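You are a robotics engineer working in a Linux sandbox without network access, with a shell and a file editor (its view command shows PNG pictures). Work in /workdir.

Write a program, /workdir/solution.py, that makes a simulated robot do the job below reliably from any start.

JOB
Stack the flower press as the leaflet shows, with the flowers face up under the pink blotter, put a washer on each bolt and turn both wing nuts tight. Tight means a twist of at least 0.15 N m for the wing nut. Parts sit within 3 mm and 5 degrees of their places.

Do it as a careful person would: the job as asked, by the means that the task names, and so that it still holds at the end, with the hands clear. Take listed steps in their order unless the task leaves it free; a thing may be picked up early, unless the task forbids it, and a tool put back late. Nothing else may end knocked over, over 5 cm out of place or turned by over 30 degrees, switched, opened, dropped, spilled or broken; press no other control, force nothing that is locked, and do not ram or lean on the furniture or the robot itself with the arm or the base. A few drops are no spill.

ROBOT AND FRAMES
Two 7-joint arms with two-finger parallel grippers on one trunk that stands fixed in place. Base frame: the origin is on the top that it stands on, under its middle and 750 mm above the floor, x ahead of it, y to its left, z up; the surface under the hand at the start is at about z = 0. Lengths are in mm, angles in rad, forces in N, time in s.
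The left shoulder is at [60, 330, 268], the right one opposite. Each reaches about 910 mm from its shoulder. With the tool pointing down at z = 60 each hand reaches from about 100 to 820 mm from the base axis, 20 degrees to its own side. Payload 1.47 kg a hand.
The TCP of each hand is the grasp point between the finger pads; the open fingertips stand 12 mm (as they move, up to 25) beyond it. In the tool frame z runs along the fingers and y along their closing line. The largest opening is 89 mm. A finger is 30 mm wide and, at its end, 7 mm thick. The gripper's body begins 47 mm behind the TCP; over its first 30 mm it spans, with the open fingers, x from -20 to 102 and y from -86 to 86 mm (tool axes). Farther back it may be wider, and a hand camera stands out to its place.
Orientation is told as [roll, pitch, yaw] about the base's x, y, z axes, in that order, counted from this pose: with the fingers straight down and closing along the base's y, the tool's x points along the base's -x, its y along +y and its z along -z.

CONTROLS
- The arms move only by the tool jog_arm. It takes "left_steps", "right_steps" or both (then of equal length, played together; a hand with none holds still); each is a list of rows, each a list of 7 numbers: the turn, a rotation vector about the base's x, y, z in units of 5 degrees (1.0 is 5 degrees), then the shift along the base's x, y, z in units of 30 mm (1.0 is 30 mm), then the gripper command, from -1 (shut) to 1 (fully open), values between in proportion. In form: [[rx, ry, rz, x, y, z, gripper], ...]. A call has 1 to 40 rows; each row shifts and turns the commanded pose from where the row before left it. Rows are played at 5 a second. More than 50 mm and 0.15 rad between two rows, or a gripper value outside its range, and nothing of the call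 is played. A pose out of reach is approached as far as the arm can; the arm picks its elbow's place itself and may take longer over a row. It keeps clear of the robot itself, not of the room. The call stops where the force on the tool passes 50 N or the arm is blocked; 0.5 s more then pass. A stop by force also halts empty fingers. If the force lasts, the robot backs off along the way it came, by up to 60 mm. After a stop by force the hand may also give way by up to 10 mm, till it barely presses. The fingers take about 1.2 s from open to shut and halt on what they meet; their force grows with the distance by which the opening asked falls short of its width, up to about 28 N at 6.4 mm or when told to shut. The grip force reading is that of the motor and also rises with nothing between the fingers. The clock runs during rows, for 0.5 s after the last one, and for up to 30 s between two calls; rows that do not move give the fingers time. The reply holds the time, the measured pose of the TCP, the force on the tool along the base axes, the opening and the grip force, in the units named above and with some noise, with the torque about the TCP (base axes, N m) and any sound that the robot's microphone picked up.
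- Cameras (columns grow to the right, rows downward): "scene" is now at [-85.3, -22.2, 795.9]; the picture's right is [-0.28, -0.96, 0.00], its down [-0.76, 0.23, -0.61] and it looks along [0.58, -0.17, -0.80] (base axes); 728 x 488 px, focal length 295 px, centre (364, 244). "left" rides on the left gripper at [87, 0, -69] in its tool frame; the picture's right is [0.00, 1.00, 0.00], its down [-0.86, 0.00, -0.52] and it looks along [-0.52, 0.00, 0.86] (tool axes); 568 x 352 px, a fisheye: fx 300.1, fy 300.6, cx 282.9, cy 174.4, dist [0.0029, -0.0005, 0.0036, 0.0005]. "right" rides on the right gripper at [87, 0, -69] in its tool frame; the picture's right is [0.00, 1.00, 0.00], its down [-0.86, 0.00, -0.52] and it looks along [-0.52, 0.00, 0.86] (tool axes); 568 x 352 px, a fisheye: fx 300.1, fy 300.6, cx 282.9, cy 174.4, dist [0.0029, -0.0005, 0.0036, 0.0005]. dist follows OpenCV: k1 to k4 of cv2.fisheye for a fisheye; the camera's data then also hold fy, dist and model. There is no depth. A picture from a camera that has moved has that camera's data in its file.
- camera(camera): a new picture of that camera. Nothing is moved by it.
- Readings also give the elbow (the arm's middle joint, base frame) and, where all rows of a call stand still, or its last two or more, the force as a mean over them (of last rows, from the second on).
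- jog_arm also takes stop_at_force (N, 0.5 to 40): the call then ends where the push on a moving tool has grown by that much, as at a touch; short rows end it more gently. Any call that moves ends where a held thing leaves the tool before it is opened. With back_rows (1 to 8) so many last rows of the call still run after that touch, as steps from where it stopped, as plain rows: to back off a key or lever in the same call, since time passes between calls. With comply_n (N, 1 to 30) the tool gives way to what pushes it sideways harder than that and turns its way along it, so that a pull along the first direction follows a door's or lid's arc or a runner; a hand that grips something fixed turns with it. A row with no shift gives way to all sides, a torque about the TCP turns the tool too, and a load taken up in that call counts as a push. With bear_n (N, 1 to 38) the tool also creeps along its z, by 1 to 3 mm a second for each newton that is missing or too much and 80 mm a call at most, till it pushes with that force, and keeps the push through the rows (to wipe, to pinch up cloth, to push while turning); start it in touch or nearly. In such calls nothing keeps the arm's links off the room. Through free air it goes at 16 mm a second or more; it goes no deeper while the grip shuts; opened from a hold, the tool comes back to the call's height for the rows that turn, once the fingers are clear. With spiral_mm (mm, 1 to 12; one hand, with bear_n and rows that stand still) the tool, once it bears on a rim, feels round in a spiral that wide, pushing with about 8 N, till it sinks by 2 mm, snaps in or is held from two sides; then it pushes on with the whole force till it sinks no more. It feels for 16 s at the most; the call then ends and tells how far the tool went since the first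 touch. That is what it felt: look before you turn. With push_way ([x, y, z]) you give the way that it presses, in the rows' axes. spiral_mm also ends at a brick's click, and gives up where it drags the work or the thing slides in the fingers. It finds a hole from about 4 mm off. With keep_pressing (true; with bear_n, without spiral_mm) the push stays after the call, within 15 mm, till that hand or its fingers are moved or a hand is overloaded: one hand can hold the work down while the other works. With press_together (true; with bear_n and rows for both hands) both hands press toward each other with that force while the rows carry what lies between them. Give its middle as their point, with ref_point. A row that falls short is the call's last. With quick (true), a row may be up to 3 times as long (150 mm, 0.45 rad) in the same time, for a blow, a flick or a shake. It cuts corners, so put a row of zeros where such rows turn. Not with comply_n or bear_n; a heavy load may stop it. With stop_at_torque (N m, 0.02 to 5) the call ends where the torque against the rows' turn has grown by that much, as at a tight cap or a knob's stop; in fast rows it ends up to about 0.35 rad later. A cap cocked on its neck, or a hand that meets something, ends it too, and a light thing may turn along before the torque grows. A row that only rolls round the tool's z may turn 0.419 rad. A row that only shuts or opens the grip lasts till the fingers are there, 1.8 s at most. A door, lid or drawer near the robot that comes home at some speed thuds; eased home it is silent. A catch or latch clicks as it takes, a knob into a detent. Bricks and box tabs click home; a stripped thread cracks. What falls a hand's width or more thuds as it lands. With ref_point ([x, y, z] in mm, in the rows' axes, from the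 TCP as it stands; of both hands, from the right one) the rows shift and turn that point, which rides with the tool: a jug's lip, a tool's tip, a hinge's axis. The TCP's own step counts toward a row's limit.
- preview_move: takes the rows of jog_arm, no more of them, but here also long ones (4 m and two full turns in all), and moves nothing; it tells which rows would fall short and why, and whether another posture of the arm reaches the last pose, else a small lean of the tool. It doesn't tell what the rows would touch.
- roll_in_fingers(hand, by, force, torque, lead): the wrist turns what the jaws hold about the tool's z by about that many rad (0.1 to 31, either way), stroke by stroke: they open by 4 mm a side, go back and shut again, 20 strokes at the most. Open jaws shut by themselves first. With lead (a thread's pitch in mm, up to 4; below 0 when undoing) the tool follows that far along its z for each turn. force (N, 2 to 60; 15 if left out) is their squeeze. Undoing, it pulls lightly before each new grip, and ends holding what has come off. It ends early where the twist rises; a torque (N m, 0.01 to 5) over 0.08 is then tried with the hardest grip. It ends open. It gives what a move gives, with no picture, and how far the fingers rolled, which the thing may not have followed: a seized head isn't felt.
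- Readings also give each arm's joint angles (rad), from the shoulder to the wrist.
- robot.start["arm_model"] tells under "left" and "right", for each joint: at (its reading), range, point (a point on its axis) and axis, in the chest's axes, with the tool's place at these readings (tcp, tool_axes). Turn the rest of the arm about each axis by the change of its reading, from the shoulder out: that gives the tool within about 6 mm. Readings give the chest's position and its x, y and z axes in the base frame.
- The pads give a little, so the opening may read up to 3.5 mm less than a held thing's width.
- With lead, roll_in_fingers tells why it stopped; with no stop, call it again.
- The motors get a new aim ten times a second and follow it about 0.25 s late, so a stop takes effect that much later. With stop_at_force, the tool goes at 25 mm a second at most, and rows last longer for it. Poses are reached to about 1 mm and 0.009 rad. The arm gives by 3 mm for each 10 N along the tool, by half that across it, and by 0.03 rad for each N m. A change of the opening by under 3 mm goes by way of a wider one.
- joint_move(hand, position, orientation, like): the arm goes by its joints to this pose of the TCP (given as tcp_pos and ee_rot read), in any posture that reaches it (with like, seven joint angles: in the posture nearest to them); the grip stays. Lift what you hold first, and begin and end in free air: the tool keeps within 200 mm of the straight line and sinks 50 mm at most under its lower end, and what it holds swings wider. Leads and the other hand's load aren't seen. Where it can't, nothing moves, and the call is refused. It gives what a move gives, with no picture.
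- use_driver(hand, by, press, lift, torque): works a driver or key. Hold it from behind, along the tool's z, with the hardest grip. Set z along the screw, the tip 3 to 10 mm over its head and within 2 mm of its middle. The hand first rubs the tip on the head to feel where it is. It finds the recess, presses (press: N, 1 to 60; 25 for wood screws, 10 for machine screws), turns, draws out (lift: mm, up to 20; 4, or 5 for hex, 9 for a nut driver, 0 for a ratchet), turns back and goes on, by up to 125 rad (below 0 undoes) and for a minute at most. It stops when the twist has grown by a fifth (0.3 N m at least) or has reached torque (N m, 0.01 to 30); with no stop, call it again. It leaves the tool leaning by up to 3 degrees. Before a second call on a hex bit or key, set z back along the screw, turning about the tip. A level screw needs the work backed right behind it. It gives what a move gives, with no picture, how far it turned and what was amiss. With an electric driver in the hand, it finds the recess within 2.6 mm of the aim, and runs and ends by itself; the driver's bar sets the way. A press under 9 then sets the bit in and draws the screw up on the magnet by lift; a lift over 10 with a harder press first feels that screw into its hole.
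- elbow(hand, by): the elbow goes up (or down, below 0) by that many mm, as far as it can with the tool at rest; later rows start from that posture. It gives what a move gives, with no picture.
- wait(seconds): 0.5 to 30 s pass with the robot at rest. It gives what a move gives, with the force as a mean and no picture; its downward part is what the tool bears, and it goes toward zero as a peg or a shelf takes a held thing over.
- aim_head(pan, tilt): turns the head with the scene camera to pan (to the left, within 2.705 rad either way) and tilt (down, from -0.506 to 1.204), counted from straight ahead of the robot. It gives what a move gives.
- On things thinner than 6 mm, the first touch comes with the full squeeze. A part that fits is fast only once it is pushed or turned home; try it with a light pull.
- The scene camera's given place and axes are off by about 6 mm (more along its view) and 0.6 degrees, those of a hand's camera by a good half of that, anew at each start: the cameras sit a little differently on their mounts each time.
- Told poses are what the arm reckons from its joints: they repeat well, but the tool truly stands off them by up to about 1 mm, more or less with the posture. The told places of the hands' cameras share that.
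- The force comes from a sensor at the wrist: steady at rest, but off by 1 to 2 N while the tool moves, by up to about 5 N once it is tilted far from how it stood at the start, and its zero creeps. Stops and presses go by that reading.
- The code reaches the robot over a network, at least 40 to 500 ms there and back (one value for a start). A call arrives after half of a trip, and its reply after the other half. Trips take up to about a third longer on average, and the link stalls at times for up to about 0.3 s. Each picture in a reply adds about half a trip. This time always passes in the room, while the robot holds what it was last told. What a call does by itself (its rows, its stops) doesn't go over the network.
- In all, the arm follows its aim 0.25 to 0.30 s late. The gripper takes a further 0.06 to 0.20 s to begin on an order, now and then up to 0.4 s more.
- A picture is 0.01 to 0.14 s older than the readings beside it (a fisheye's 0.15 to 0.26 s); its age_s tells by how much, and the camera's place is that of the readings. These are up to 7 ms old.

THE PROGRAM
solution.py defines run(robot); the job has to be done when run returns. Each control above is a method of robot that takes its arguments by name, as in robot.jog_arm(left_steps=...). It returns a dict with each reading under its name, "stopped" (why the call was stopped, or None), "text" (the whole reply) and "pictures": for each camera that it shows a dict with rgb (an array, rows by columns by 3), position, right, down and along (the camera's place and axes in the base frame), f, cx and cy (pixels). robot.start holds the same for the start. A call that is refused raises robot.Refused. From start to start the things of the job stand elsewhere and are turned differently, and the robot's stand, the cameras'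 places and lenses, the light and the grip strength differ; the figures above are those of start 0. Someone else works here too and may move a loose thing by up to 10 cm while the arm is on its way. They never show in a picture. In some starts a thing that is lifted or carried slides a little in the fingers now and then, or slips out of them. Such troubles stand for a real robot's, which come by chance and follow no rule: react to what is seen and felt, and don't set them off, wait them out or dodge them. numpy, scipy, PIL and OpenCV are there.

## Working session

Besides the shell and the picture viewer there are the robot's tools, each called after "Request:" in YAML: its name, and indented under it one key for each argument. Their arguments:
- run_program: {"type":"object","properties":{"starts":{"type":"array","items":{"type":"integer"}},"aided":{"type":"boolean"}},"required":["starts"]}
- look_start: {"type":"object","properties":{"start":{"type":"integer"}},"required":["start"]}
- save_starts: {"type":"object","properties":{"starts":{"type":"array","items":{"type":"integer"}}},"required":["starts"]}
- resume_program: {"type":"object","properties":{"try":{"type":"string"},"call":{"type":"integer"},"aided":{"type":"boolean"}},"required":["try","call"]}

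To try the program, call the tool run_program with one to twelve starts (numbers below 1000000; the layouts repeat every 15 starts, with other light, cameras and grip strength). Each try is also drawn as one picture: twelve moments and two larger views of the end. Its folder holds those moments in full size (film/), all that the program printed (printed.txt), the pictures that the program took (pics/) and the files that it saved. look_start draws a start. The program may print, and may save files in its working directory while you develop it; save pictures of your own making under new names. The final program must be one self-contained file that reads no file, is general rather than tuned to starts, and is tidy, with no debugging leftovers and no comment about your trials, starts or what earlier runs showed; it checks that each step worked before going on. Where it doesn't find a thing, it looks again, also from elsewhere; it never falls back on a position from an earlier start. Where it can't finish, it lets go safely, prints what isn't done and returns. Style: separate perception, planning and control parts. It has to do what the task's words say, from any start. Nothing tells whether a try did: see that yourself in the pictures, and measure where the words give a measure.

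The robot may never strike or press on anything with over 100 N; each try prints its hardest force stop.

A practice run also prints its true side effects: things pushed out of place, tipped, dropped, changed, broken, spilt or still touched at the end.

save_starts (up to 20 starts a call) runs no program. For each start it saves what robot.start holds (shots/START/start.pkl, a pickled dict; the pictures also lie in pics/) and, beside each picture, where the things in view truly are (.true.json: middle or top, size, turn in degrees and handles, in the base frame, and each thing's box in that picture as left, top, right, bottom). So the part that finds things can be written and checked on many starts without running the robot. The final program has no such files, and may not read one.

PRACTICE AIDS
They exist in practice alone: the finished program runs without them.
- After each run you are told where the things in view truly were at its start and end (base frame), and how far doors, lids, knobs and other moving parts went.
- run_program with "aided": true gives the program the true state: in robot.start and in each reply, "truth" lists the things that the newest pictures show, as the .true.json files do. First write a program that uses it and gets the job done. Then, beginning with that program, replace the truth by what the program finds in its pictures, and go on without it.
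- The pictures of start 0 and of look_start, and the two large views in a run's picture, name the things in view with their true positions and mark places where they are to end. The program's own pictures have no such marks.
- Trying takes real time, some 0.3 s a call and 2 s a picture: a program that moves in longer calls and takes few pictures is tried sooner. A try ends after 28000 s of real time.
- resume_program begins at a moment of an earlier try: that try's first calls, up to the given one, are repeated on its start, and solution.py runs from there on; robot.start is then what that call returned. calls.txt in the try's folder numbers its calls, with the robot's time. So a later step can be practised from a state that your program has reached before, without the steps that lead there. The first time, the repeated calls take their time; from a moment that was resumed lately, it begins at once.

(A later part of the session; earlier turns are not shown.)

```bash
cd /workdir; wc -l src/*.py; cat src/00_head.py src/10_camera.py
```

```text
  191 src/00_head.py
  320 src/10_camera.py
  527 src/20_find.py
  414 src/30_plan.py
  152 src/40_hand.py
  485 src/50_job.py
 2089 total
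"""Assemble the flower press and tighten its wing nuts.

Lengths are in mm and angles in rad. The world frame is the robot's base frame with the table at z = 0.
A part's frame has its origin in the middle of its underside, x along its length and z up.
The hand frame has its origin in the TCP, x away from the camera, y along the closing line and z up the fingers.
"""
from copy import copy
from dataclasses import dataclass, replace
from functools import partial
from itertools import product

import cv2
import numpy as np
from scipy.optimize import least_squares
from scipy.spatial.transform import Rotation

# ======================================================================================================================
# The kit
# ======================================================================================================================

SIZES = {
    "base": (150.0, 52.0, 14.0),
    "spacer": (148.0, 50.0, 4.0),
    "flower blotter": (148.0, 50.0, 4.0),
    "pink blotter": (148.0, 50.0, 4.0),
    "top": (150.0, 52.0, 9.0),
    "washer": (18.0, 18.0, 4.0),
    "nut": (32.0, 12.4, 17.0),
}
LEAFLET_ORDER = ("spacer", "flower blotter", "pink blotter", "spacer", "top")
PLATES = frozenset(LEAFLET_ORDER)
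KIT = LEAFLET_ORDER + ("washer", "washer", "nut", "nut")
ENDS = (1, -1)

BOLT_X, BOLT_RADIUS, BOLT_TIP_RADIUS, BOLT_TOP = 62.0, 3.0, 2.1, 54.0
PLATE_HOLE, WASHER_HOLE, NUT_HOLE = 3.5, 3.3, 3.2
HUB_RADIUS, HUB_HEIGHT, WING_THICKNESS = 6.1, 8.0, 3.1
WING_OUTLINE = ((5.3, 2.0), (9.0, 3.0), (13.0, 6.5), (15.7, 10.5), (16.0, 13.5), (15.0, 16.0), (13.0, 17.0),
                (11.0, 16.8), (9.5, 15.0), (5.3, 8.0))

BASE_FACE = 13.2
LEAFLET_WIDTH, LEAFLET_LENGTH, LEAFLET_LEAN = 420.0, 297.0, np.radians(27)

TABLE_EDGE = 640.0
MAT_SIZE = (250.0, 570.0, 8.0)
MAT_TOP = MAT_SIZE[2]
PLATE_REST = 16.0
PLATE_SEATS = ((-86.0, -195.0), (0.0, -195.0), (86.0, -195.0), (-86.0, 195.0), (0.0, 195.0))
MAT_FIXTURES = (
    [((x - 20, y + dy - 4, MAT_TOP), (x + 20, y + dy + 4, PLATE_REST)) for x, y in PLATE_SEATS for dy in (-40, 40)]
    + [((82, y - 3, MAT_TOP), (88, y + 3, 16)) for y in (160, 230)]
    + [((64.5, y - 5.5, MAT_TOP), (75.5, y + 5.5, 15)) for y in (-50, 50)]
    + [((68, y - 2, 15), (72, y + 2, 21)) for y in (-50, 50)]
)

UP = np.array([0.0, 0.0, 1.0])


class Trouble(Exception):
    """A step did not work; the caller may try it again."""


# ======================================================================================================================
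# Geometry
# ======================================================================================================================

def frame(x=0.0, y=0.0, z=0.0, roll=0.0, pitch=0.0, yaw=0.0):
    pose = np.eye(4)
    pose[:3, :3] = Rotation.from_euler("xyz", [roll, pitch, yaw]).as_matrix()
    pose[:3, 3] = x, y, z
    return pose


LEFTWARD = frame(yaw=np.pi / 2)


def nudge(six):
    """The pose that a shift and a rotation vector give."""
    pose = np.eye(4)
    pose[:3, :3] = cv2.Rodrigues(np.asarray(six[3:6], float))[0]
    pose[:3, 3] = six[:3]
    return pose


def shifted(pose, dx=0.0, dy=0.0, dz=0.0):
    """The pose moved along the world's axes."""
    return frame(dx, dy, dz) @ pose


def turned(pose, pivot, rotation_vector):
    """The pose turned about a point, with the rotation given along the world's axes."""
    return frame(*pivot) @ nudge(np.concatenate([np.zeros(3), rotation_vector])) @ frame(*-np.asarray(pivot)) @ pose


def inverse(pose):
    return np.linalg.inv(pose)


def carry(pose, points):
    return np.asarray(points, float) @ pose[:3, :3].T + pose[:3, 3]


def unit(vectors):
    return vectors / (np.linalg.norm(vectors, axis=-1, keepdims=True) + 1e-12)


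def angle_between(a, b):
    return float(np.arccos(np.clip(a @ b, -1, 1)))


def yaw_of(pose):
    return float(np.arctan2(pose[1, 0], pose[0, 0]))


def tilt_of(pose):
    return angle_between(pose[:3, 2], UP)


def levelled(pose, z=None):
    return frame(pose[0, 3], pose[1, 3], pose[2, 3] if z is None else z, yaw=yaw_of(pose))


def at_height(pose, z):
    return shifted(pose, dz=z - pose[2, 3])


def facing_as(pose, other):
    """Of the two equal poses of a part that looks the same after half a turn, the one nearer to `other`."""
    return pose if pose[:3, 0] @ other[:3, 0] >= 0 else pose @ frame(yaw=np.pi)


def apart(a, b):
    """The horizontal distance between two poses."""
    return float(np.hypot(*(a[:2, 3] - b[:2, 3])))


def wrap(angle, period=2 * np.pi):
    return (angle + period / 2) % period - period / 2


def ring(count, start=0.0, end=2 * np.pi):
    """Level unit vectors spread evenly over an arc."""
    angles = start + (np.arange(count) + 0.5) * (end - start) / count
    return np.stack([np.cos(angles), np.sin(angles), np.zeros(count)], 1)


def box_corners(low, high):
    return np.array([[x, y, z] for x in (low[0], high[0]) for y in (low[1], high[1]) for z in (low[2], high[2])], float)


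def box_points(low, high, spacing=3.5):
    """Points spread over the surface of a box."""
    ticks = [np.linspace(a, b, int((b - a) / spacing) + 2) for a, b in zip(low, high)]
    points = np.stack(np.meshgrid(*ticks), -1).reshape(-1, 3)
    return points[np.any((points == low) | (points == high), 1)]


def is_behind(pose, box, eye, points):
    """Whether a box at this pose stands between the eye and each point."""
    eye, points = carry(inverse(pose), eye), carry(inverse(pose), points)
    cuts = [(np.array(corner) - eye) / (points - eye + 1e-9) for corner in box]
    return np.minimum(*cuts).max(-1) < np.minimum(np.maximum(*cuts).min(-1), 1)


def box_of(kind):
    length, width, height = SIZES[kind]
    return (-length / 2, -width / 2, 0.0), (length / 2, width / 2, height)


def finger_length(opening):
    """How far the fingertips stand beyond the TCP."""
    return float(np.interp(opening, [0, 18, 30, 40, 50, 60, 75, 89], [24.7, 25.1, 24.9, 24.1, 22.9, 21.1, 17.3, 12.2]))


def finger_boxes(opening):
    """Boxes (low, high) in the hand frame that enclose the fingers and their linkages."""
    half, tip = opening / 2, -finger_length(opening)
    sections = ((15, half, half + 7, tip, tip + 18), (15, half, half + 15, tip + 18, tip + 42),
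                (21, half + 3, half + 24, tip + 36, tip + 52), (24, half + 3, max(half + 42, 60), tip + 48, 77))
    boxes = []
    for depth, inner, outer, bottom, top in sections:
        boxes.append(((-depth, inner, bottom), (depth, outer, top)))
        boxes.append(((-depth, -outer, bottom), (depth, -inner, top)))
    return boxes


def gripper_boxes(opening):
    """The fingers, the camera with its bracket, the gripper's body and the wrist."""
    return finger_boxes(opening) + [((-104, -25, 47), (0, 25, 110)), ((-40, -55, 47), (40, 55, 160)),
                                    ((-60, -60, 160), (60, 60, 300))]


# ======================================================================================================================
# Perception: cameras and edge fitting
# ======================================================================================================================

USUAL_MAT_TONE = np.array([-0.28, 0.14], np.float32)


def tones_of(colours):
    """Colours as the logarithms of red over green and of green over blue, which do not change with the light."""
    return -np.diff(np.log(np.maximum(colours, 0) + 4), axis=-1)


class View:
    """A picture with its camera model. `mount` corrects the told pose of the camera.

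    `tones` are counted from the tone of the green mat, which takes out the camera's colour cast.
    `screen` is a thing that may stand in the way of what is looked for.
    """

    def __init__(self, picture, mount):
        self.image = cv2.GaussianBlur(np.asarray(picture["rgb"], np.float32), (0, 0), 0.7)
        self.image *= 150 / max(np.percentile(self.image[::4, ::4], 80), 20)
        self.tones = tones_of(self.image)
        green = (self.tones[..., 0] < -0.15) & (self.tones[..., 1] > 0) & (self.image[..., 1] > 40)
        self.tones -= np.median(self.tones[green], 0) if green.mean() > 0.02 else USUAL_MAT_TONE
        self.focal = np.array([picture["f"], picture.get("fy", picture["f"])], float)
        self.centre = np.array([picture["cx"], picture["cy"]], float)
        self.fisheye = np.asarray(picture["dist"], float)
        u, _, vt = np.linalg.svd(np.stack([picture["right"], picture["down"], picture["along"]], 1))
        self.told = np.eye(4)
        self.told[:3, :3], self.told[:3, 3] = u @ vt, picture["position"]
        self.pose = self.told @ mount
        self.clear = np.zeros(self.image.shape[:2], np.uint8)
        self.clear[3:-3, 3:-3] = 1
        self.screen = None

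    def copy(self):
        view = copy(self)
        view.clear = self.clear.copy()
        return view

    @property
    def eye(self):
        return self.pose[:3, 3]

    def _stretch(self, angle):
        return 1 + np.polyval(np.append(self.fisheye[::-1], 0), angle ** 2)

    def project(self, points, pose=None):
        pose = self.pose if pose is None else pose
        local = (points - pose[:3, 3]) @ pose[:3, :3]
        radius = np.hypot(local[..., 0], local[..., 1]) + 1e-9
        angle = np.arctan2(radius, local[..., 2])
        return local[..., :2] * (angle * self._stretch(angle) / radius)[..., None] * self.focal + self.centre

    def rays(self, pixels):
        flat = (np.asarray(pixels, float) - self.centre) / self.focal
        radius = np.linalg.norm(flat, axis=-1, keepdims=True) + 1e-12
        angle = radius
        for _ in range(6):
            angle = radius / self._stretch(angle)
        return np.concatenate([flat * np.sin(angle) / radius, np.cos(angle)], -1) @ self.pose[:3, :3].T

    def on_level(self, pixels, z):
        """Where the pixels' rays meet the level z."""
        rays = self.rays(pixels)
        return self.eye + rays * (z - self.eye[2]) / np.minimum(rays[..., 2:], -1e-3)

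    def sample(self, pixels, image=None, how=cv2.INTER_LINEAR):
        image = self.image if image is None else image
        grid = np.asarray(pixels, np.float32)
        flat = grid if grid.ndim == 3 else grid.reshape(1, -1, 2)
        values = cv2.remap(image, flat, None, how, borderMode=cv2.BORDER_REPLICATE)
        return values.reshape(grid.shape[:-1] + image.shape[2:])

    def shows(self, pixels):
        return self.sample(pixels, self.clear, cv2.INTER_NEAREST) > 0

    def sees(self, points):
        shown = self.shows(self.project(points))
        return shown if self.screen is None else shown & ~self.screen.hides(self.eye, points)

    def hide(self, pose, boxes, margin=2):
        """Mark the pixels that these boxes cover."""
        share = np.linspace(0, 1, 5)[:, None, None, None]
        for low, high in boxes:
            corners = carry(pose, box_corners(low, high))
            points = (corners[:, None] * share + corners[None] * (1 - share)).reshape(-1, 3)
            hull = cv2.convexHull(np.round(self.project(points)).astype(np.int32))
            cv2.fillConvexPoly(self.clear, hull, 0)
            cv2.polylines(self.clear, [hull], True, 0, 2 * margin + 1)


@dataclass
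class Outline:
    """Sample points on a part's edges, in the part's frame.

    `plain` points to the side on which the picture is of one colour; the edge is the first step met from there.
    """
    points: np.ndarray
    tangents: np.ndarray
    plain: np.ndarray
    weights: np.ndarray

    @staticmethod
    def of(points, tangents, plain, weights=1.0):
        points = np.asarray(points, float)
        return Outline(points, np.broadcast_to(tangents, points.shape), np.broadcast_to(plain, points.shape),
                       np.broadcast_to(weights, len(points)))

    def __add__(self, other):
        return Outline(*(np.concatenate([a, b]) for a, b in zip(vars(self).values(), vars(other).values())))

    def only(self, chosen):
        return Outline(*(values[chosen] for values in vars(self).values()))


NO_OUTLINE = Outline.of(np.zeros((0, 3)), UP, UP)


def face_edges(points, outward, eye):
    """Edges of a level top face. Those above a wall that the camera sees are less sharp and count less."""
    wall_seen = np.sum(unit(eye - points) * outward, 1) > 0.03
    return Outline.of(points, np.cross(UP, outward), -outward, np.where(wall_seen, 0.4, 1.0))


def rectangle_outline(size, eye):
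    length, width, height = size
    along, across = np.linspace(-0.47, 0.47, 22) * length, np.linspace(-0.42, 0.42, 10) * width
    points = [(x, side * width / 2, height) for side in (-1, 1) for x in along]
    points += [(side * length / 2, y, height) for side in (-1, 1) for y in across]
    outward = [(0, side, 0) for side in (-1, 1) for _ in along] + [(side, 0, 0) for side in (-1, 1) for _ in across]
    return face_edges(np.array(points), np.array(outward, float), eye)


def hole_outline(centre, radius, eye):
    return face_edges(centre + ring(16) * radius, -ring(16), eye)


def plate_outline(kind, eye):
    size = SIZES[kind]
    outline = rectangle_outline(size, eye)
    for side in (-1, 1):
        outline += hole_outline(np.array([side * BOLT_X, 0, size[2]]), PLATE_HOLE, eye)
    return outline


def washer_outline(eye):
    top = SIZES["washer"][2] * UP
    return face_edges(top + ring(36) * SIZES["washer"][0] / 2, ring(36), eye) + hole_outline(top, WASHER_HOLE, eye)


def bolt_outline(x, foot, eye):
    """The silhouette of a bolt that stands free from the height `foot` up."""
    axis = np.array([x, 0.0, 0.0])
    away = (axis - eye) * [1, 1, 0]
    distance = np.linalg.norm(away)
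    heading = np.arctan2(away[1], away[0])
    arc = ring(9, heading - np.pi / 2, heading + np.pi / 2)
    shoulder, tip = (axis + arc * radius + z * UP for radius, z in
                     ((BOLT_RADIUS, BOLT_TOP - BOLT_RADIUS + BOLT_TIP_RADIUS), (BOLT_TIP_RADIUS, BOLT_TOP)))
    sight = unit(tip - eye)
    tip_stands_out = np.sum(sight * arc, 1) > -sight[:, 2]
    outline = Outline.of(np.where(tip_stands_out[:, None], tip, shoulder), np.cross(UP, arc), arc + UP)
    if distance > 4 * BOLT_RADIUS:
        heights = np.arange(BOLT_TOP - 2, foot + 1, -2.0)[:, None] * UP
        for side in (-1, 1):
            angle = heading + side * (np.pi / 2 + np.arcsin(BOLT_RADIUS / distance))
            outward = np.array([np.cos(angle), np.sin(angle), 0])
            outline += Outline.of(axis + outward * BOLT_RADIUS + heights, UP, outward)
    return outline


def nut_pieces():
    """The corners of the three convex pieces of a wing nut: its hub and its wings."""
    hub = np.concatenate([ring(24) * HUB_RADIUS + z * UP for z in (0, HUB_HEIGHT)])
    wing = np.array([(x, y, z) for x, z in WING_OUTLINE for y in (-WING_THICKNESS / 2, WING_THICKNESS / 2)])
    return hub, wing, wing * [-1, 1, 1]


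NUT_PIECES = nut_pieces()


def nut_outline(eye):
    """The silhouette of a wing nut and the rim of its hole."""
    sight = unit(HUB_HEIGHT * UP - eye)
    right = unit(np.cross(sight, np.eye(3)[np.argmin(np.abs(sight))]))
    axes = np.stack([right, np.cross(sight, right)], 1)

    def flat(points):
        return ((points - eye) @ axes * np.linalg.norm(eye) / ((points - eye) @ sight)[:, None]).astype(np.float32)

    loops = [piece[cv2.convexHull(flat(piece), returnPoints=False)[:, 0]] for piece in NUT_PIECES]

    def uncovered(outline, covers):
        depths = [[cv2.pointPolygonTest(flat(loop), point.tolist(), True) for point in flat(outline.points)]
                  for loop in covers]
        return outline.only(np.max(depths, 0) < -0.5)

    pieces = []
    for index, loop in enumerate(loops):
        closed = np.concatenate([loop, loop[:1]])
        marks = np.concatenate([[0], np.cumsum(np.linalg.norm(np.diff(flat(closed), axis=0), axis=1))])
        stops = np.arange(0.5, marks[-1], 1.0)
        points = np.stack([np.interp(stops, marks, closed[:, axis]) for axis in range(3)], 1)
        tangents = unit(np.diff(closed, axis=0))[np.searchsorted(marks, stops) - 1]
        outward = unit(np.cross(tangents, sight))
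        outward *= np.sign(np.sum(outward * (points - loop.mean(0)), 1, keepdims=True))
        pieces.append(uncovered(Outline.of(points, tangents, outward), loops[:index] + loops[index + 1:]))
    outline = pieces[0] + pieces[1] + pieces[2]
    if abs(sight[2]) > 0.35:
        rim = ring(20) * NUT_HOLE + (HUB_HEIGHT if sight[2] < 0 else 0) * UP
        hole = Outline.of(rim, np.cross(UP, ring(20)), ring(20), 1.5)
        outline += uncovered(hole, loops[1:]) if sight[2] < 0 else hole
    return outline


EDGE_CHANNELS = np.array([[0.2, 0.2, 0.2], [0.9, -0.9, 0.0], [0.5, 0.5, -1.0]], np.float32)


@dataclass
class Matches:
    """Model points with the places in one view where their edges were found."""
    view: View
    points: np.ndarray
    pixels: np.ndarray
    normals: np.ndarray
    weights: np.ndarray
    visible: float

    def errors(self, pose, camera=None):
        return np.sum((self.view.project(carry(pose, self.points), camera) - self.pixels) * self.normals, 1)


def match_edges(view, outline, pose, reach):
    """Search for each edge across its predicted place, up to `reach` pixels to either side."""
    pixels = view.project(carry(pose, outline.points))
    along = unit(view.project(carry(pose, outline.points + 0.1 * outline.tangents)) - pixels)
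    normals = along[:, ::-1] * [-1, 1]
    plain = view.project(carry(pose, outline.points + 0.1 * outline.plain)) - pixels
    normals *= -np.sign(np.sum(normals * plain, 1, keepdims=True))
    steps = np.arange(-reach - 1, reach + 1.01, 0.25)
    lines = pixels[:, None] + normals[:, None] * steps[None, :, None]
    profile = sum(view.sample(lines + along[:, None] * side, how=cv2.INTER_CUBIC) for side in (-0.8, 0, 0.8)) / 3
    slope = np.linalg.norm((profile[:, 4:] - profile[:, :-4]) @ EDGE_CHANNELS.T, axis=2)
    before, here, after = slope[:, :-4], slope[:, 2:-2], slope[:, 4:]
    peaks = (here >= slope[:, 1:-3]) & (here > slope[:, 3:-1]) & (here > 3.5) & view.shows(lines[:, 4:-4])
    strength = np.where(peaks, here, 0)
    if reach > 3:
        best = np.argmax(strength * np.exp(-0.5 * (steps[4:-4] / reach) ** 2), 1)
    else:
        best = np.argmax(strength >= 0.45 * strength.max(1, keepdims=True), 1)
    at = np.arange(len(best)), best
    bend = np.minimum(before[at] - 2 * here[at] + after[at], -1e-6)
    offsets = steps[4:-4][best] + np.clip(0.25 * (before[at] - after[at]) / bend, -0.25, 0.25)
    visible = view.sees(carry(pose, outline.points))
    found = visible & peaks[at]
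    return Matches(view, outline.points[found], (pixels + normals * offsets[:, None])[found], normals[found],
                   outline.weights[found], float(outline.weights[visible].sum()))


@dataclass
class Fit:
    """A fitted pose; `support` is the share of the visible outline that was found, `seen` how much was visible."""
    pose: np.ndarray
    support: float
    seen: float
    matches: list


def softened(errors, scale):
    """Residuals whose squares give the Cauchy loss."""
    return np.sign(errors) * np.sqrt(np.log1p((errors / scale) ** 2))


def level_slack(shift, turn):
    """The slack of a pose that is known to be level and whose height is known."""
    return shift, shift, 1e-3, 1e-5, 1e-5, turn


def fit_outline(views, outline_of, guess, slack, reaches=(10, 6, 3, 2.5, 2)):
    """Fit a pose to the edges in the views. `slack` holds the expected errors of the guess along and about its axes."""
    slack = np.asarray(slack, float)
    pose, change, matches = guess, np.zeros(6), []
    for reach in reaches:
        matches = [match_edges(view, outline_of(carry(inverse(pose), view.eye)), pose, reach) for view in views]
        scale = max(0.4, reach / 5)

        def residuals(trial):
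            moved = guess @ nudge(trial * slack)
            return np.concatenate([softened(m.errors(moved), scale) * np.sqrt(m.weights) for m in matches] + [trial])

        change = least_squares(residuals, change, method="lm", max_nfev=200).x
        pose = guess @ nudge(change * slack)
    seen = sum(m.visible for m in matches)
    found = sum(m.weights[np.abs(m.errors(pose)) < 0.9].sum() for m in matches)
    return Fit(pose, found / max(seen, 1.0), seen, matches)


def calibrate_mount(fits, rest):
    """The correction of a hand camera's told pose that makes several views of one level part agree.

    The part's underside lies at the height `rest`, which fixes the camera's height on the hand.
    """
    middle = np.mean([fit.pose[:2, 3] for fit in fits], 0)
    scale = np.array([10, 10, 10, 0.02, 0.02, 0.02])

    def residuals(trial, softness):
        mount, pose = nudge(trial[:6] * scale), frame(trial[6], trial[7], rest, yaw=trial[8])
        rows = [softened(m.errors(pose, m.view.told @ mount), softness) * np.sqrt(m.weights)
                for fit in fits for m in fit.matches]
        return np.concatenate(rows + [trial[:6]])

    solution = np.concatenate([np.zeros(6), middle, [yaw_of(fits[0].pose)]])
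    for softness in (20.0, 3.0, 0.8):
        solution = least_squares(residuals, solution, args=(softness,), method="lm").x
    miss = np.median(np.abs(residuals(solution, 100.0)[:-6])) * 100.0
    return nudge(solution[:6] * scale), frame(solution[6], solution[7], rest, yaw=solution[8]), miss
```

```bash
cd /workdir; cat src/20_find.py
```

```text
# ======================================================================================================================
# Perception: finding the things
# ======================================================================================================================

NEUTRAL_TONE = np.array([0.29, -0.07], np.float32)
BOARD_FACE, MAX_FACES = (149.0, 51.0), 45
TABLE_AREA = ((200.0, -620.0), (700.0, 720.0))


@dataclass(eq=False)
class Part:
    kind: str
    pose: np.ndarray
    score: float = 1.0

    @property
    def is_board(self):
        return self.kind == "base" or self.kind in PLATES

    def outline(self, eye):
        if self.kind == "nut":
            return nut_outline(eye)
        return washer_outline(eye) if self.kind == "washer" else plate_outline(self.kind, eye)

    def points(self):
        """Points that stand for the part's body, in the world's frame."""
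        if self.kind == "washer":
            return carry(self.pose, np.concatenate([ring(16) * SIZES["washer"][0] / 2 + z * UP for z in (0, 4)]))
        return carry(self.pose, NUT_FILLING[::3] if self.kind == "nut" else box_points(*box_of(self.kind)))


@dataclass(eq=False)
class Press(Part):
    """The base with what has been put on it. Its ends are 1 and -1, after the sign of their x.

    `sure`: the last close look found it at this pose.
    """
    layers: int = 0
    washers: frozenset = frozenset()
    nuts: frozenset = frozenset()
    sure: bool = False

    @property
    def top_kind(self):
        return LEAFLET_ORDER[self.layers - 1] if self.layers else "base"

    @property
    def height(self):
        return BASE_FACE + sum(SIZES[kind][2] for kind in LEAFLET_ORDER[:self.layers])

    def built_in(self):
        return LEAFLET_ORDER[:self.layers] + ("washer",) * len(self.washers) + ("nut",) * len(self.nuts)

    def foot(self, end):
        """The height from which this end's bolt stands free."""
        return self.height + (SIZES["washer"][2] if end in self.washers else 0)

    def bolt(self, end, z=BOLT_TOP):
        return carry(self.pose, (end * BOLT_X, 0, z))

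    def lies_flat(self):
        """Whether all four corners rest on the mat."""
        return np.abs(carry(self.pose, box_corners(*box_of("base"))[::2])[:, 2] - MAT_TOP).max() < 2.8

    def hides(self, eye, points):
        low, high = box_of("base")
        return is_behind(self.pose, (low, (*high[:2], self.height - 1.5)), eye, points)

    def bolts_outline(self, eye, ends=ENDS):
        return sum((bolt_outline(end * BOLT_X, self.foot(end), eye) for end in ends if end not in self.nuts), NO_OUTLINE)

    def face_outline(self, eye):
        return rectangle_outline((*SIZES[self.top_kind][:2], self.height), eye)

    def outline(self, eye):
        return self.face_outline(eye) + self.bolts_outline(eye)

    def points(self):
        low, high = box_of("base")
        pieces = [box_points(low, (*high[:2], self.height))]
        for end in ENDS:
            radius, top = (16, BOLT_TOP + 14) if end in self.nuts else (BOLT_RADIUS, BOLT_TOP)
            pieces.append(box_points((end * BOLT_X - radius, -radius, self.height), (end * BOLT_X + radius, radius, top)))
        return carry(self.pose, np.concatenate(pieces))


@dataclass
class Scene:
    """What lies on the table. `parts` are the loose ones."""
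    mat: np.ndarray
    leaflet: np.ndarray
    press: Press
    parts: list

    def holds_whole_kit(self):
        if self.press is None:
            return False
        kinds = self.press.built_in() + tuple(part.kind for part in self.parts)
        return all(kinds.count(kind) >= KIT.count(kind) for kind in KIT)


def greenness(tones):
    return (np.linalg.norm(tones, axis=-1) < 0.15).astype(np.float32)


def greyness(tones):
    return np.clip(1.75 - np.linalg.norm(tones - NEUTRAL_TONE, axis=-1) / 0.11, 0, 1)


def brassiness(tones):
    return np.clip((tones[..., 1] - 0.5 * tones[..., 0] - 0.08) / 0.14, 0, 1)


def level_grid(low, high, z, cell):
    x, y = np.meshgrid(np.arange(low[0], high[0], cell), np.arange(low[1], high[1], cell))
    return np.stack([x, y, np.full_like(x, z)], -1)


def colour_share(views, points, measure):
    """How well each point has a colour, as a mean over the views that show it, and whether any view does."""
    total = count = 0
    for view in views:
        shown = view.sees(points)
        total, count = total + shown * measure(view.sample(view.project(points), view.tones)), count + shown
    return total / np.maximum(count, 1), count > 0


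def peaks(values, floor, spacing):
    """Indices of the local maxima above `floor`, the highest first."""
    found = np.argwhere((values >= cv2.dilate(values, np.ones((spacing, spacing), np.uint8))) & (values > floor))
    return [tuple(index) for index in sorted(found, key=lambda index: -values[tuple(index)])]


def distinct(parts, spacing):
    """The best of each group of parts that lie at one place."""
    kept = []
    for part in sorted(parts, key=lambda part: -part.score):
        if all(apart(part.pose, other.pose) > spacing for other in kept):
            kept.append(part)
    return kept


def find_mat(views):
    """The mat's frame, with x across it and away from the robot, or None."""
    grid = level_grid(*TABLE_AREA, MAT_TOP, 3.0)
    green = cv2.morphologyEx((colour_share(views, grid, greenness)[0] > 0.4).astype(np.uint8), cv2.MORPH_OPEN,
                             np.ones((2, 2), np.uint8))
    _, labels, stats, _ = cv2.connectedComponentsWithStats(cv2.dilate(green, np.ones((9, 9), np.uint8)))
    if len(stats) < 2:
        return None
    inside = (labels == 1 + np.argmax(stats[1:, cv2.CC_STAT_AREA])) & (green > 0)
    centre, sides, degrees = cv2.minAreaRect(grid[inside][:, :2].astype(np.float32))
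    if np.abs(np.sort(sides) - np.sort(MAT_SIZE[:2])).max() > 40:
        return None
    yaw = wrap(np.radians(degrees + (90 if sides[0] > sides[1] else 0)), np.pi)
    return fit_outline(views, lambda eye: rectangle_outline(MAT_SIZE, eye), frame(*centre, yaw=yaw), level_slack(5, 0.02)).pose


def find_leaflet(views, mat):
    """The frame in the middle of the leaflet's foot, with x toward the mat and z up the sheet, or None.

    The white margin along the foot is told from the bare table before it and beside it.
    """
    def whiteness(poses, z):
        line = [(0, y, z) for y in np.linspace(-0.5, 0.5, 60) * LEAFLET_WIDTH]
        grey, shown = colour_share(views, np.array([carry(pose, line) for pose in poses]), greyness)
        return np.where(shown, grey, 0.5).mean(1)

    near_edge = mat[0, 3] - MAT_SIZE[0] / 2
    poses = [frame(x, 0, 0, pitch=-LEAFLET_LEAN, yaw=yaw)
             for x in np.arange(near_edge - 140, near_edge + 30, 2) for yaw in np.radians(np.arange(-15, 16))]
    steps = whiteness(poses, 4) - whiteness(poses, -4)
    poses = [poses[np.argmax(steps)] @ frame(y=y) for y in range(-200, 201, 2)]
    return poses[np.argmax(whiteness(poses, 4) + whiteness(poses, 8))] if steps.max() > 0.2 else None


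def rectangles(view, z, sizes):
    """Where rectangles of these sizes show on the level z: (score, pose of the face, size), the best first."""
    cell = 2.0
    middle = view.on_level(view.centre, z)
    half = max(1.1 * np.linalg.norm(middle - view.eye), 170.0)
    grid = level_grid(middle[:2] - half, middle[:2] + half, z, cell)
    pixels = view.project(grid)
    hidden = cv2.erode(view.shows(pixels).astype(np.uint8), np.ones((3, 3), np.uint8)) == 0
    colours = view.sample(pixels) @ EDGE_CHANNELS.T
    slope_x, slope_y = (cv2.Sobel(colours, cv2.CV_32F, *order) / 8 for order in ((1, 0), (0, 1)))
    xx, xy, yy = (np.sum(a * b, 2) for a, b in ((slope_x, slope_x), (slope_x, slope_y), (slope_y, slope_y)))
    shape, angles = hidden.shape[::-1], np.arange(0, 180, 3)
    scores = np.zeros((len(sizes), len(angles)) + hidden.shape, np.float32)
    for turn, angle in enumerate(angles):
        c, s = float(np.cos(np.radians(angle))), float(np.sin(np.radians(angle)))
        along = np.sqrt(np.maximum(c * c * xx + 2 * c * s * xy + s * s * yy, 0))
        across = np.sqrt(np.maximum(xx + yy - along ** 2, 0))
        straighten = cv2.getRotationMatrix2D((shape[0] / 2, shape[1] / 2), float(angle), 1)
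        flanks, ends = (cv2.dilate(cv2.warpAffine(np.where(hidden, 0.4, np.clip((a - 2 * b - 0.5) / 3, 0, 1)), straighten,
                                                  shape), np.ones(kernel, np.uint8))
                        for a, b, kernel in ((across, along, (3, 1)), (along, across, (1, 5))))
        for index, (length, width) in enumerate(np.round(np.array(sizes) / cell).astype(int)):
            long, short = cv2.blur(flanks, (length - 4, 1)), cv2.blur(ends, (1, width - 4))
            sides = [np.roll(long, width // 2, 0), np.roll(long, width // 2 - width, 0),
                     np.roll(short, length // 2, 1), np.roll(short, length // 2 - length, 1)]
            score = (2 * sides[0] + 2 * sides[1] + sides[2] + sides[3] + 2 * np.minimum(sides[0], sides[1])) / 8
            scores[index, turn] = cv2.warpAffine(score, straighten, shape, flags=cv2.WARP_INVERSE_MAP | cv2.INTER_LINEAR)
    found = []
    for size, by_angle in zip(sizes, scores):
        best = by_angle.max(0)
        for at in peaks(best + 0.01 * cv2.blur(best, (5, 5)), 0.62, 9)[:16]:
            yaw = np.radians(angles[np.argmax(by_angle[:, at[0], at[1]])])
            found.append((float(best[at]), frame(*grid[at], yaw=yaw), size))
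    return sorted(found, key=lambda option: -option[0])


def face_kind(views, face):
    """What the colours on a board's upper face say that it is; a bare brown face counts as a spacer."""
    points = carry(face, level_grid((-50, -16), (51, 17), 0.0, 4.0).reshape(-1, 3))
    samples = [view.sample(pixels, view.tones)[view.shows(pixels)] for view in views for pixels in [view.project(points)]]
    tones = max(samples, key=len)
    if len(tones) < 0.3 * len(points) or greenness(tones).mean() > 0.25:
        return None
    red, yellow = np.median(tones, 0)
    printed = np.percentile(tones[:, 0], 95) > red + 0.12
    if yellow < 0.05 and red > 0.46:
        return "pink blotter"
    if printed:
        return "flower blotter" if yellow < 0.05 else "top"
    return "spacer" if yellow > 0.1 else None


def has_bolts(views, face):
    shares = [colour_share(views, carry(face, [(end * BOLT_X, 0, z) for z in range(5, 24, 2)]), greyness)[0].mean()
              for end in ENDS]
    return max(shares) > 0.45


def board_face(eye):
    return rectangle_outline((*BOARD_FACE, 0), eye)


def fit_leaning_face(views, face):
    """The best fit of a board's face that may lean any way from this level guess."""
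    fits = [fit_outline(views, board_face, face @ frame(roll=roll, pitch=pitch), (6, 6, 8, 0.2, 0.15, 0.1), (12, 7, 3))
            for roll, pitch in ((0.3, 0), (-0.3, 0), (0.65, 0), (-0.65, 0), (0, 0.25), (0, -0.25))]
    return max(fits, key=lambda fit: fit.support)


def find_boards(views, levels, leaning=False):
    """The boards whose upper faces lie about on these levels. A brown board with bolts is told as the base."""
    sizes = [(BOARD_FACE[0], BOARD_FACE[1] * share) for share in ((1, 0.86, 0.72) if leaning else (1,))]
    options = [option for view in views for z in levels for option in rectangles(view, z, sizes)]
    faces, tried = [], []
    for _, face, _ in sorted(options, key=lambda option: -option[0]):
        if len(tried) >= MAX_FACES or any(apart(face, other.pose) < 25 and other.score > 0.8 for other in faces):
            continue
        if any(np.linalg.norm((face - other)[:3, 3]) < 6 for other in tried) or face_kind(views, face) is None:
            continue
        tried.append(face)
        fit = fit_outline(views, board_face, face, (4, 4, 5, 0.05, 0.05, 0.05))
        if leaning and fit.support < 0.75:
            fit = max(fit, fit_leaning_face(views, face), key=lambda fit: fit.support)
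        kind = face_kind(views, fit.pose)
        if kind and fit.support > 0.5:
            faces.append(Part("base" if kind == "spacer" and has_bolts(views, fit.pose) else kind, fit.pose, fit.support))
    boards = []
    for face in distinct(faces, 20):
        board = (Press if face.kind == "base" else Part)(face.kind, face.pose @ frame(z=-SIZES[face.kind][2]))
        fit = fit_outline(views, board.outline, board.pose, (2, 2, 3, 0.05, 0.05, 0.03), (3, 2.5, 2))
        if fit.support > 0.55:
            boards.append(Part(face.kind, fit.pose, fit.support))
    return boards


def blobs(views, measure, radius, floor):
    """Points in space at which a spot of a colour, about `radius` wide, shows in the views."""
    maps = []
    for view in views:
        spread = 0.6 * radius * view.focal[0] / (1.15 * view.eye[2])
        mask = measure(view.tones) * view.clear
        maps.append(cv2.GaussianBlur(mask, (0, 0), spread) - cv2.GaussianBlur(mask, (0, 0), 2.5 * spread))
    heights = np.arange(0.0, 72.0)
    spots = []
    for view, values in zip(views, maps):
        for row, column in peaks(values, floor, 9)[:12]:
            line = np.array([view.on_level((column, row), z) for z in heights])
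            total = count = 0
            for other, other_values in zip(views, maps):
                shown = other.sees(line)
                total, count = total + shown * other.sample(other.project(line), other_values), count + shown
            scores = total / (count + 0.3) - 1e-4 * np.abs(heights - 14)
            point = line[np.argmax(scores)]
            if scores.max() > 0.7 * floor and np.all((TABLE_AREA[0] < point[:2]) & (point[:2] < TABLE_AREA[1])):
                spots.append(Part("spot", frame(*point), float(scores.max())))
    return distinct(spots, 1.6 * radius)


def find_washers(views):
    washers = []
    for spot in blobs(views, greyness, 9.0, 0.2):
        fit = fit_outline(views, washer_outline, shifted(spot.pose, dz=-3), (2, 2, 4, 0.1, 0.1, 1e-5), (5, 3, 2.5, 2))
        face = carry(fit.pose, ring(12) * 6 + SIZES["washer"][2] * UP)
        if fit.support > 0.5 and colour_share(views, face, greyness)[0].mean() > 0.6:
            washers.append(Part("washer", fit.pose, fit.support))
    return distinct(washers, 12)


def nut_filling():
    """Points that fill a wing nut."""
    points = np.mgrid[-16.2:17:1.2, -6:7:1.2, 0.4:17:1.2].reshape(3, -1).T
    radius = np.hypot(points[:, 0], points[:, 1])
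    outline = np.array(WING_OUTLINE, np.float32)
    in_hub = (radius > NUT_HOLE) & (radius < HUB_RADIUS) & (points[:, 2] < HUB_HEIGHT)
    in_wing = np.array([cv2.pointPolygonTest(outline, (abs(x), z), False) >= 0 for x, _, z in points.tolist()])
    return points[in_hub | (in_wing & (np.abs(points[:, 1]) < WING_THICKNESS / 2))]


def all_turns():
    """Rotations spread over all ways in which a wing nut can lie."""
    turns = []
    for tilt in np.radians(np.arange(0, 181, 18)):
        for way in np.linspace(0, np.pi, max(1, round(10 * np.sin(tilt))), endpoint=False):
            turns += [Rotation.from_euler("zyz", [way, tilt, yaw]).as_matrix() for yaw in np.radians(np.arange(0, 360, 15))]
    return np.array(turns)


NUT_FILLING, NUT_TURNS = nut_filling(), all_turns()
NUT_MIDDLE = np.array([0.0, 0.0, 7.0])


def nut_overlaps(views, middle, turns):
    """How well the silhouettes of a nut at `middle`, turned in each of these ways, cover the brass in the views."""
    cell, count = 1.5, 30
    ticks = (np.arange(count) + 0.5 - count / 2) * cell
    common = either = 0
    for view in views:
        sight = unit(middle - view.eye)
        right = unit(np.cross(view.pose[:3, 1], sight))
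        axes = np.stack([right, np.cross(sight, right)], 1)
        points = middle + np.stack(np.meshgrid(ticks, ticks), -1).reshape(-1, 2) @ axes.T
        shown = view.sees(points).astype(np.float32)
        brass = brassiness(view.sample(view.project(points), view.tones)) * shown
        cells = ((NUT_FILLING - NUT_MIDDLE) @ (turns.transpose(0, 2, 1) @ axes) / cell + count / 2).astype(int)
        covered = np.zeros((len(turns), count * count), np.float32)
        covered[np.arange(len(turns))[:, None], cells[..., 1] * count + cells[..., 0]] = 1
        common, either = common + covered @ brass, either + covered @ (shown - brass) + brass.sum()
    return common / np.maximum(either, 1)


def nut_pose(middle, turn):
    pose = frame(*middle)
    pose[:3, :3] = turn
    return pose @ frame(*-NUT_MIDDLE)


def find_nuts(views):
    """The nuts, with their rough poses."""
    nuts = []
    for spot in blobs(views, brassiness, 11.0, 0.2):
        overlaps = nut_overlaps(views, spot.pose[:3, 3], NUT_TURNS) + 0.05 * NUT_TURNS[:, 2, 2]
        if overlaps.max() > 0.35:
            nuts.append(Part("nut", nut_pose(spot.pose[:3, 3], NUT_TURNS[np.argmax(overlaps)]), float(overlaps.max())))
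    return nuts


def fit_nut(views, rough):
    """The exact pose of a nut from close views: the likeliest ways of lying are fitted and compared."""
    middle = carry(rough, NUT_MIDDLE)
    overlaps = nut_overlaps(views, middle, NUT_TURNS)
    starts = [NUT_TURNS[np.argmax(overlaps + NUT_TURNS[:, 2, 2] * 10)]]
    for turn in NUT_TURNS[np.argsort(-overlaps)[:60]]:
        relative = np.abs((np.array(starts).transpose(0, 2, 1) @ turn)[:, 0, 0]), np.array(starts)[:, :, 2] @ turn[:, 2]
        if len(starts) < 7 and np.minimum(*relative).max() < np.cos(0.5):
            starts.append(turn)
    nuts = []
    for turn in starts:
        fit = fit_outline(views, nut_outline, nut_pose(middle, turn), (2, 2, 2, 0.2, 0.2, 0.2), (7, 5, 3, 2.5, 2))
        overlap = nut_overlaps(views, carry(fit.pose, NUT_MIDDLE), fit.pose[None, :3, :3])[0]
        nuts.append(Part("nut", fit.pose, (fit.support + overlap) / 2))
    return max(nuts, key=lambda nut: nut.score)


def press_among(boards, before):
    """The press, and the boards that are not its upper face. A press that has not moved is kept as it was known."""
    on_top = "base" if before is None or before.top_kind == "spacer" else before.top_kind
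    press, loose = before, []
    for board in boards:
        face = board.pose @ frame(z=SIZES[board.kind][2])
        if board.kind != on_top:
            kind = "spacer" if board.kind == "base" else board.kind
            loose.append(Part(kind, face @ frame(z=-SIZES[kind][2]), board.score))
        elif before is None:
            press = Press("base", face @ frame(z=-BASE_FACE))
        elif not before.sure:
            askew = abs(wrap(yaw_of(face) - yaw_of(before.pose), np.pi))
            if apart(face, before.pose) > 6 or askew > 0.08 or not before.lies_flat():
                press = replace(before, pose=facing_as(face, before.pose) @ frame(z=-before.height))
    return press, loose


def without_surplus(parts, press):
    """The parts less the doubtful ones that the kit cannot hold."""
    built_in = press.built_in() if press else ()
    kept = []
    for part in sorted(parts, key=lambda part: -part.score):
        count = built_in.count(part.kind) + sum(other.kind == part.kind for other in kept)
        if part.score > 0.75 or count < KIT.count(part.kind):
            kept.append(part)
    return kept


def read_scene(views, before, thorough=False):
    """Everything on the table. What the views do not show of the mat, the leaflet and the press is kept from before."""
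    views = [view.copy() for view in views]
    mat = find_mat(views)
    if mat is None and before is None:
        return None
    mat = before.mat if mat is None else mat
    leaflet = find_leaflet(views, mat)
    if leaflet is not None:
        for view in views:
            view.hide(leaflet, [((0, -LEAFLET_WIDTH / 2, z), (0, LEAFLET_WIDTH / 2, z + 50)) for z in range(0, 250, 50)])
    elif before is not None:
        leaflet = before.leaflet
    press = before.press if before else None
    levels = [18.0] + ([MAT_TOP + press.height] if press and press.layers > 1 else [])
    press, parts = press_among(find_boards(views, (14.0, 30.0, 46.0, 62.0) if thorough else levels, thorough), press)
    for view in views:
        view.screen = press
        for part in parts + ([press] if press else []):
            if getattr(part, "top_kind", part.kind) == "flower blotter":
                low, high = box_of("flower blotter")
                view.hide(part.pose, [(low, (*high[:2], getattr(part, "height", high[2])))])
    for small, ends in ((find_washers(views), press.washers if press else ()), (find_nuts(views), press.nuts if press else ())):
        parts += [part for part in small if all(apart(part.pose, frame(*press.bolt(end))) > 12 for end in ends)]
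    parts = [part for part in parts if abs(carry(inverse(mat), part.pose[:3, 3])[1]) < MAT_SIZE[1] / 2 + 150]
    return Scene(mat, leaflet, press, without_surplus(parts, press))


def straightened(views, part, tolerance, height_slack):
    """The part fitted once more as level, if its length rises by less than `tolerance`."""
    if tilt_of(part.pose) * SIZES[part.kind][0] > tolerance:
        return part
    slack = (1, 1, height_slack, 1e-5, 1e-5, 1e-5 if part.kind == "washer" else 0.03)
    return replace(part, pose=fit_outline(views, part.outline, levelled(part.pose), slack, (3, 2)).pose)


def fit_part(views, part):
    """A part with its exact pose from close views, or None if it is not about where it was."""
    if part.kind == "nut":
        near = [nut for nut in find_nuts(views) if apart(nut.pose, part.pose) < 25]
        found = fit_nut(views, near[0].pose) if near else None
    else:
        slack = (3, 3, 3, 0.15, 0.15, 1e-5) if part.kind == "washer" else (3, 3, 3, 0.05, 0.05, 0.05)
        fit = fit_outline(views, part.outline, part.pose, slack)
        found = replace(part, pose=fit.pose, score=fit.support)
    if found is None or found.score < 0.55:
        return None
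    return straightened(views, found, 5.0 if part.kind == "nut" else 3.0, 1.0)


def fit_level_plate(view, plate):
    """A plate's fit in one view of a camera whose place is known only roughly."""
    starts = [levelled(plate.pose) @ frame(x, y) for x, y in product((0, -9, 9), repeat=2)]
    fits = [fit_outline([view], plate.outline, start, (10, 10, 10, 0.01, 0.01, 0.1), (12, 6, 3, 2)) for start in starts]
    return max(fits, key=lambda fit: fit.support)


def fit_held(view, part, hand):
    """A part between the fingers of a hand at the pose `hand`, followed if it has slid or swung, or None."""
    steady = {"washer": (1.5, 1.5, 0.2, 0.02, 0.02, 1e-5), "nut": (1, 2, 0.5, 0.08, 0.03, 0.05)}.get(
        part.kind, (2, 1, 1.5, 0.03, 0.05, 0.03))
    fit = fit_outline([view], part.outline, part.pose, steady, (6, 3, 2.5, 2))
    if fit.support < 0.76 or apart(fit.pose, part.pose) > 2:
        loose = np.maximum(steady, (2, 2, 2, 0.05, 0.05, 0)) * (1, 1, 1, 2, 2, 1)
        starts = [turned(shifted(part.pose, *(hand[:3, :3] @ (along, 0, down))), part.pose[:3, 3], hand[:3, 1] * swing)
                  for along, down, swing in product((0, -7, 7), (0, -4), (0, -0.2, 0.2))]
        slid = max((fit_outline([view], part.outline, start, loose) for start in starts), key=lambda fit: fit.support)
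        fit = slid if slid.support > fit.support + 0.12 else fit
    if fit.support < 0.5:
        return None
    return straightened([view], replace(part, pose=fit.pose, score=fit.support), 2.5, 0.2)


def fit_bolts(views, press, ends):
    """The press's pose from its bolts alone, or None."""
    fit = fit_outline(views, lambda eye: press.bolts_outline(eye, ends), levelled(press.pose, MAT_TOP),
                      level_slack(2, 0.02 if len(ends) > 1 else 1e-5), (7, 5, 3, 2.5, 2))
    return fit.pose if fit.support > 0.5 and fit.seen > 12 else None


def fit_seated_nut(views, press, end):
    """The pose of the nut that sits upright on this end's bolt, or None."""
    turns = np.array([frame(yaw=yaw)[:3, :3] for yaw in np.radians(np.arange(0, 180, 6))])
    fits = []
    for z in np.linspace(press.height + SIZES["washer"][2], BOLT_TOP - 3, 4):
        middle = press.bolt(end, z + NUT_MIDDLE[2])
        overlaps = nut_overlaps(views, middle, turns)
        if overlaps.max() > 0.15:
            start = nut_pose(middle, turns[np.argmax(overlaps)])
            fits.append(fit_outline(views, nut_outline, start, (2, 2, 2, 1e-5, 1e-5, 0.1), (7, 5, 3, 2.5, 2)))
    fits = [fit for fit in fits if fit.support > 0.5 and apart(fit.pose, frame(*press.bolt(end))) < 4.5]
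    return max(fits, key=lambda fit: fit.support).pose if fits else None


def read_press(views, press):
    """The press from close views, with one layer more if they show one, or None if it is not flat on the mat there."""
    before = levelled(press.pose, MAT_TOP)
    faces = [face for _, face, _ in rectangles(views[0], MAT_TOP + press.height, [BOARD_FACE])]
    starts = [before] + [at_height(facing_as(face, before), MAT_TOP) for face in faces if apart(face, before) < 40][:2]
    options = []
    for layers, start in product(range(press.layers, min(press.layers + 1, len(LEAFLET_ORDER)) + 1), starts):
        option = replace(press, layers=layers, sure=True)
        fit = fit_outline(views, option.face_outline, start, (3, 3, 3, 0.01, 0.02, 0.05))
        option.pose, option.score = fit.pose, fit.support - 0.15 * abs(fit.pose[2, 3] - MAT_TOP)
        kind = face_kind(views, option.pose @ frame(z=option.height))
        if kind == (option.top_kind if layers else "spacer") and option.score > 0.45 and option.lies_flat():
            options.append(option)
    if not options:
        return None
    found = max(options, key=lambda option: option.score)
    found.pose = fit_outline(views, found.outline, levelled(found.pose, MAT_TOP), level_slack(1, 0.02), (3, 2)).pose
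    if found.layers == len(LEAFLET_ORDER):
        found.nuts = frozenset(end for end in ENDS if fit_seated_nut(views, found, end) is not None)
        rings = {end: found.bolt(end, found.height + SIZES["washer"][2]) + ring(24) * 7.0 for end in ENDS}
        found.washers = frozenset(end for end in ENDS if end in found.nuts & press.washers
                                  or colour_share(views, rings[end], greyness)[0].mean() > 0.6)
    return found
```

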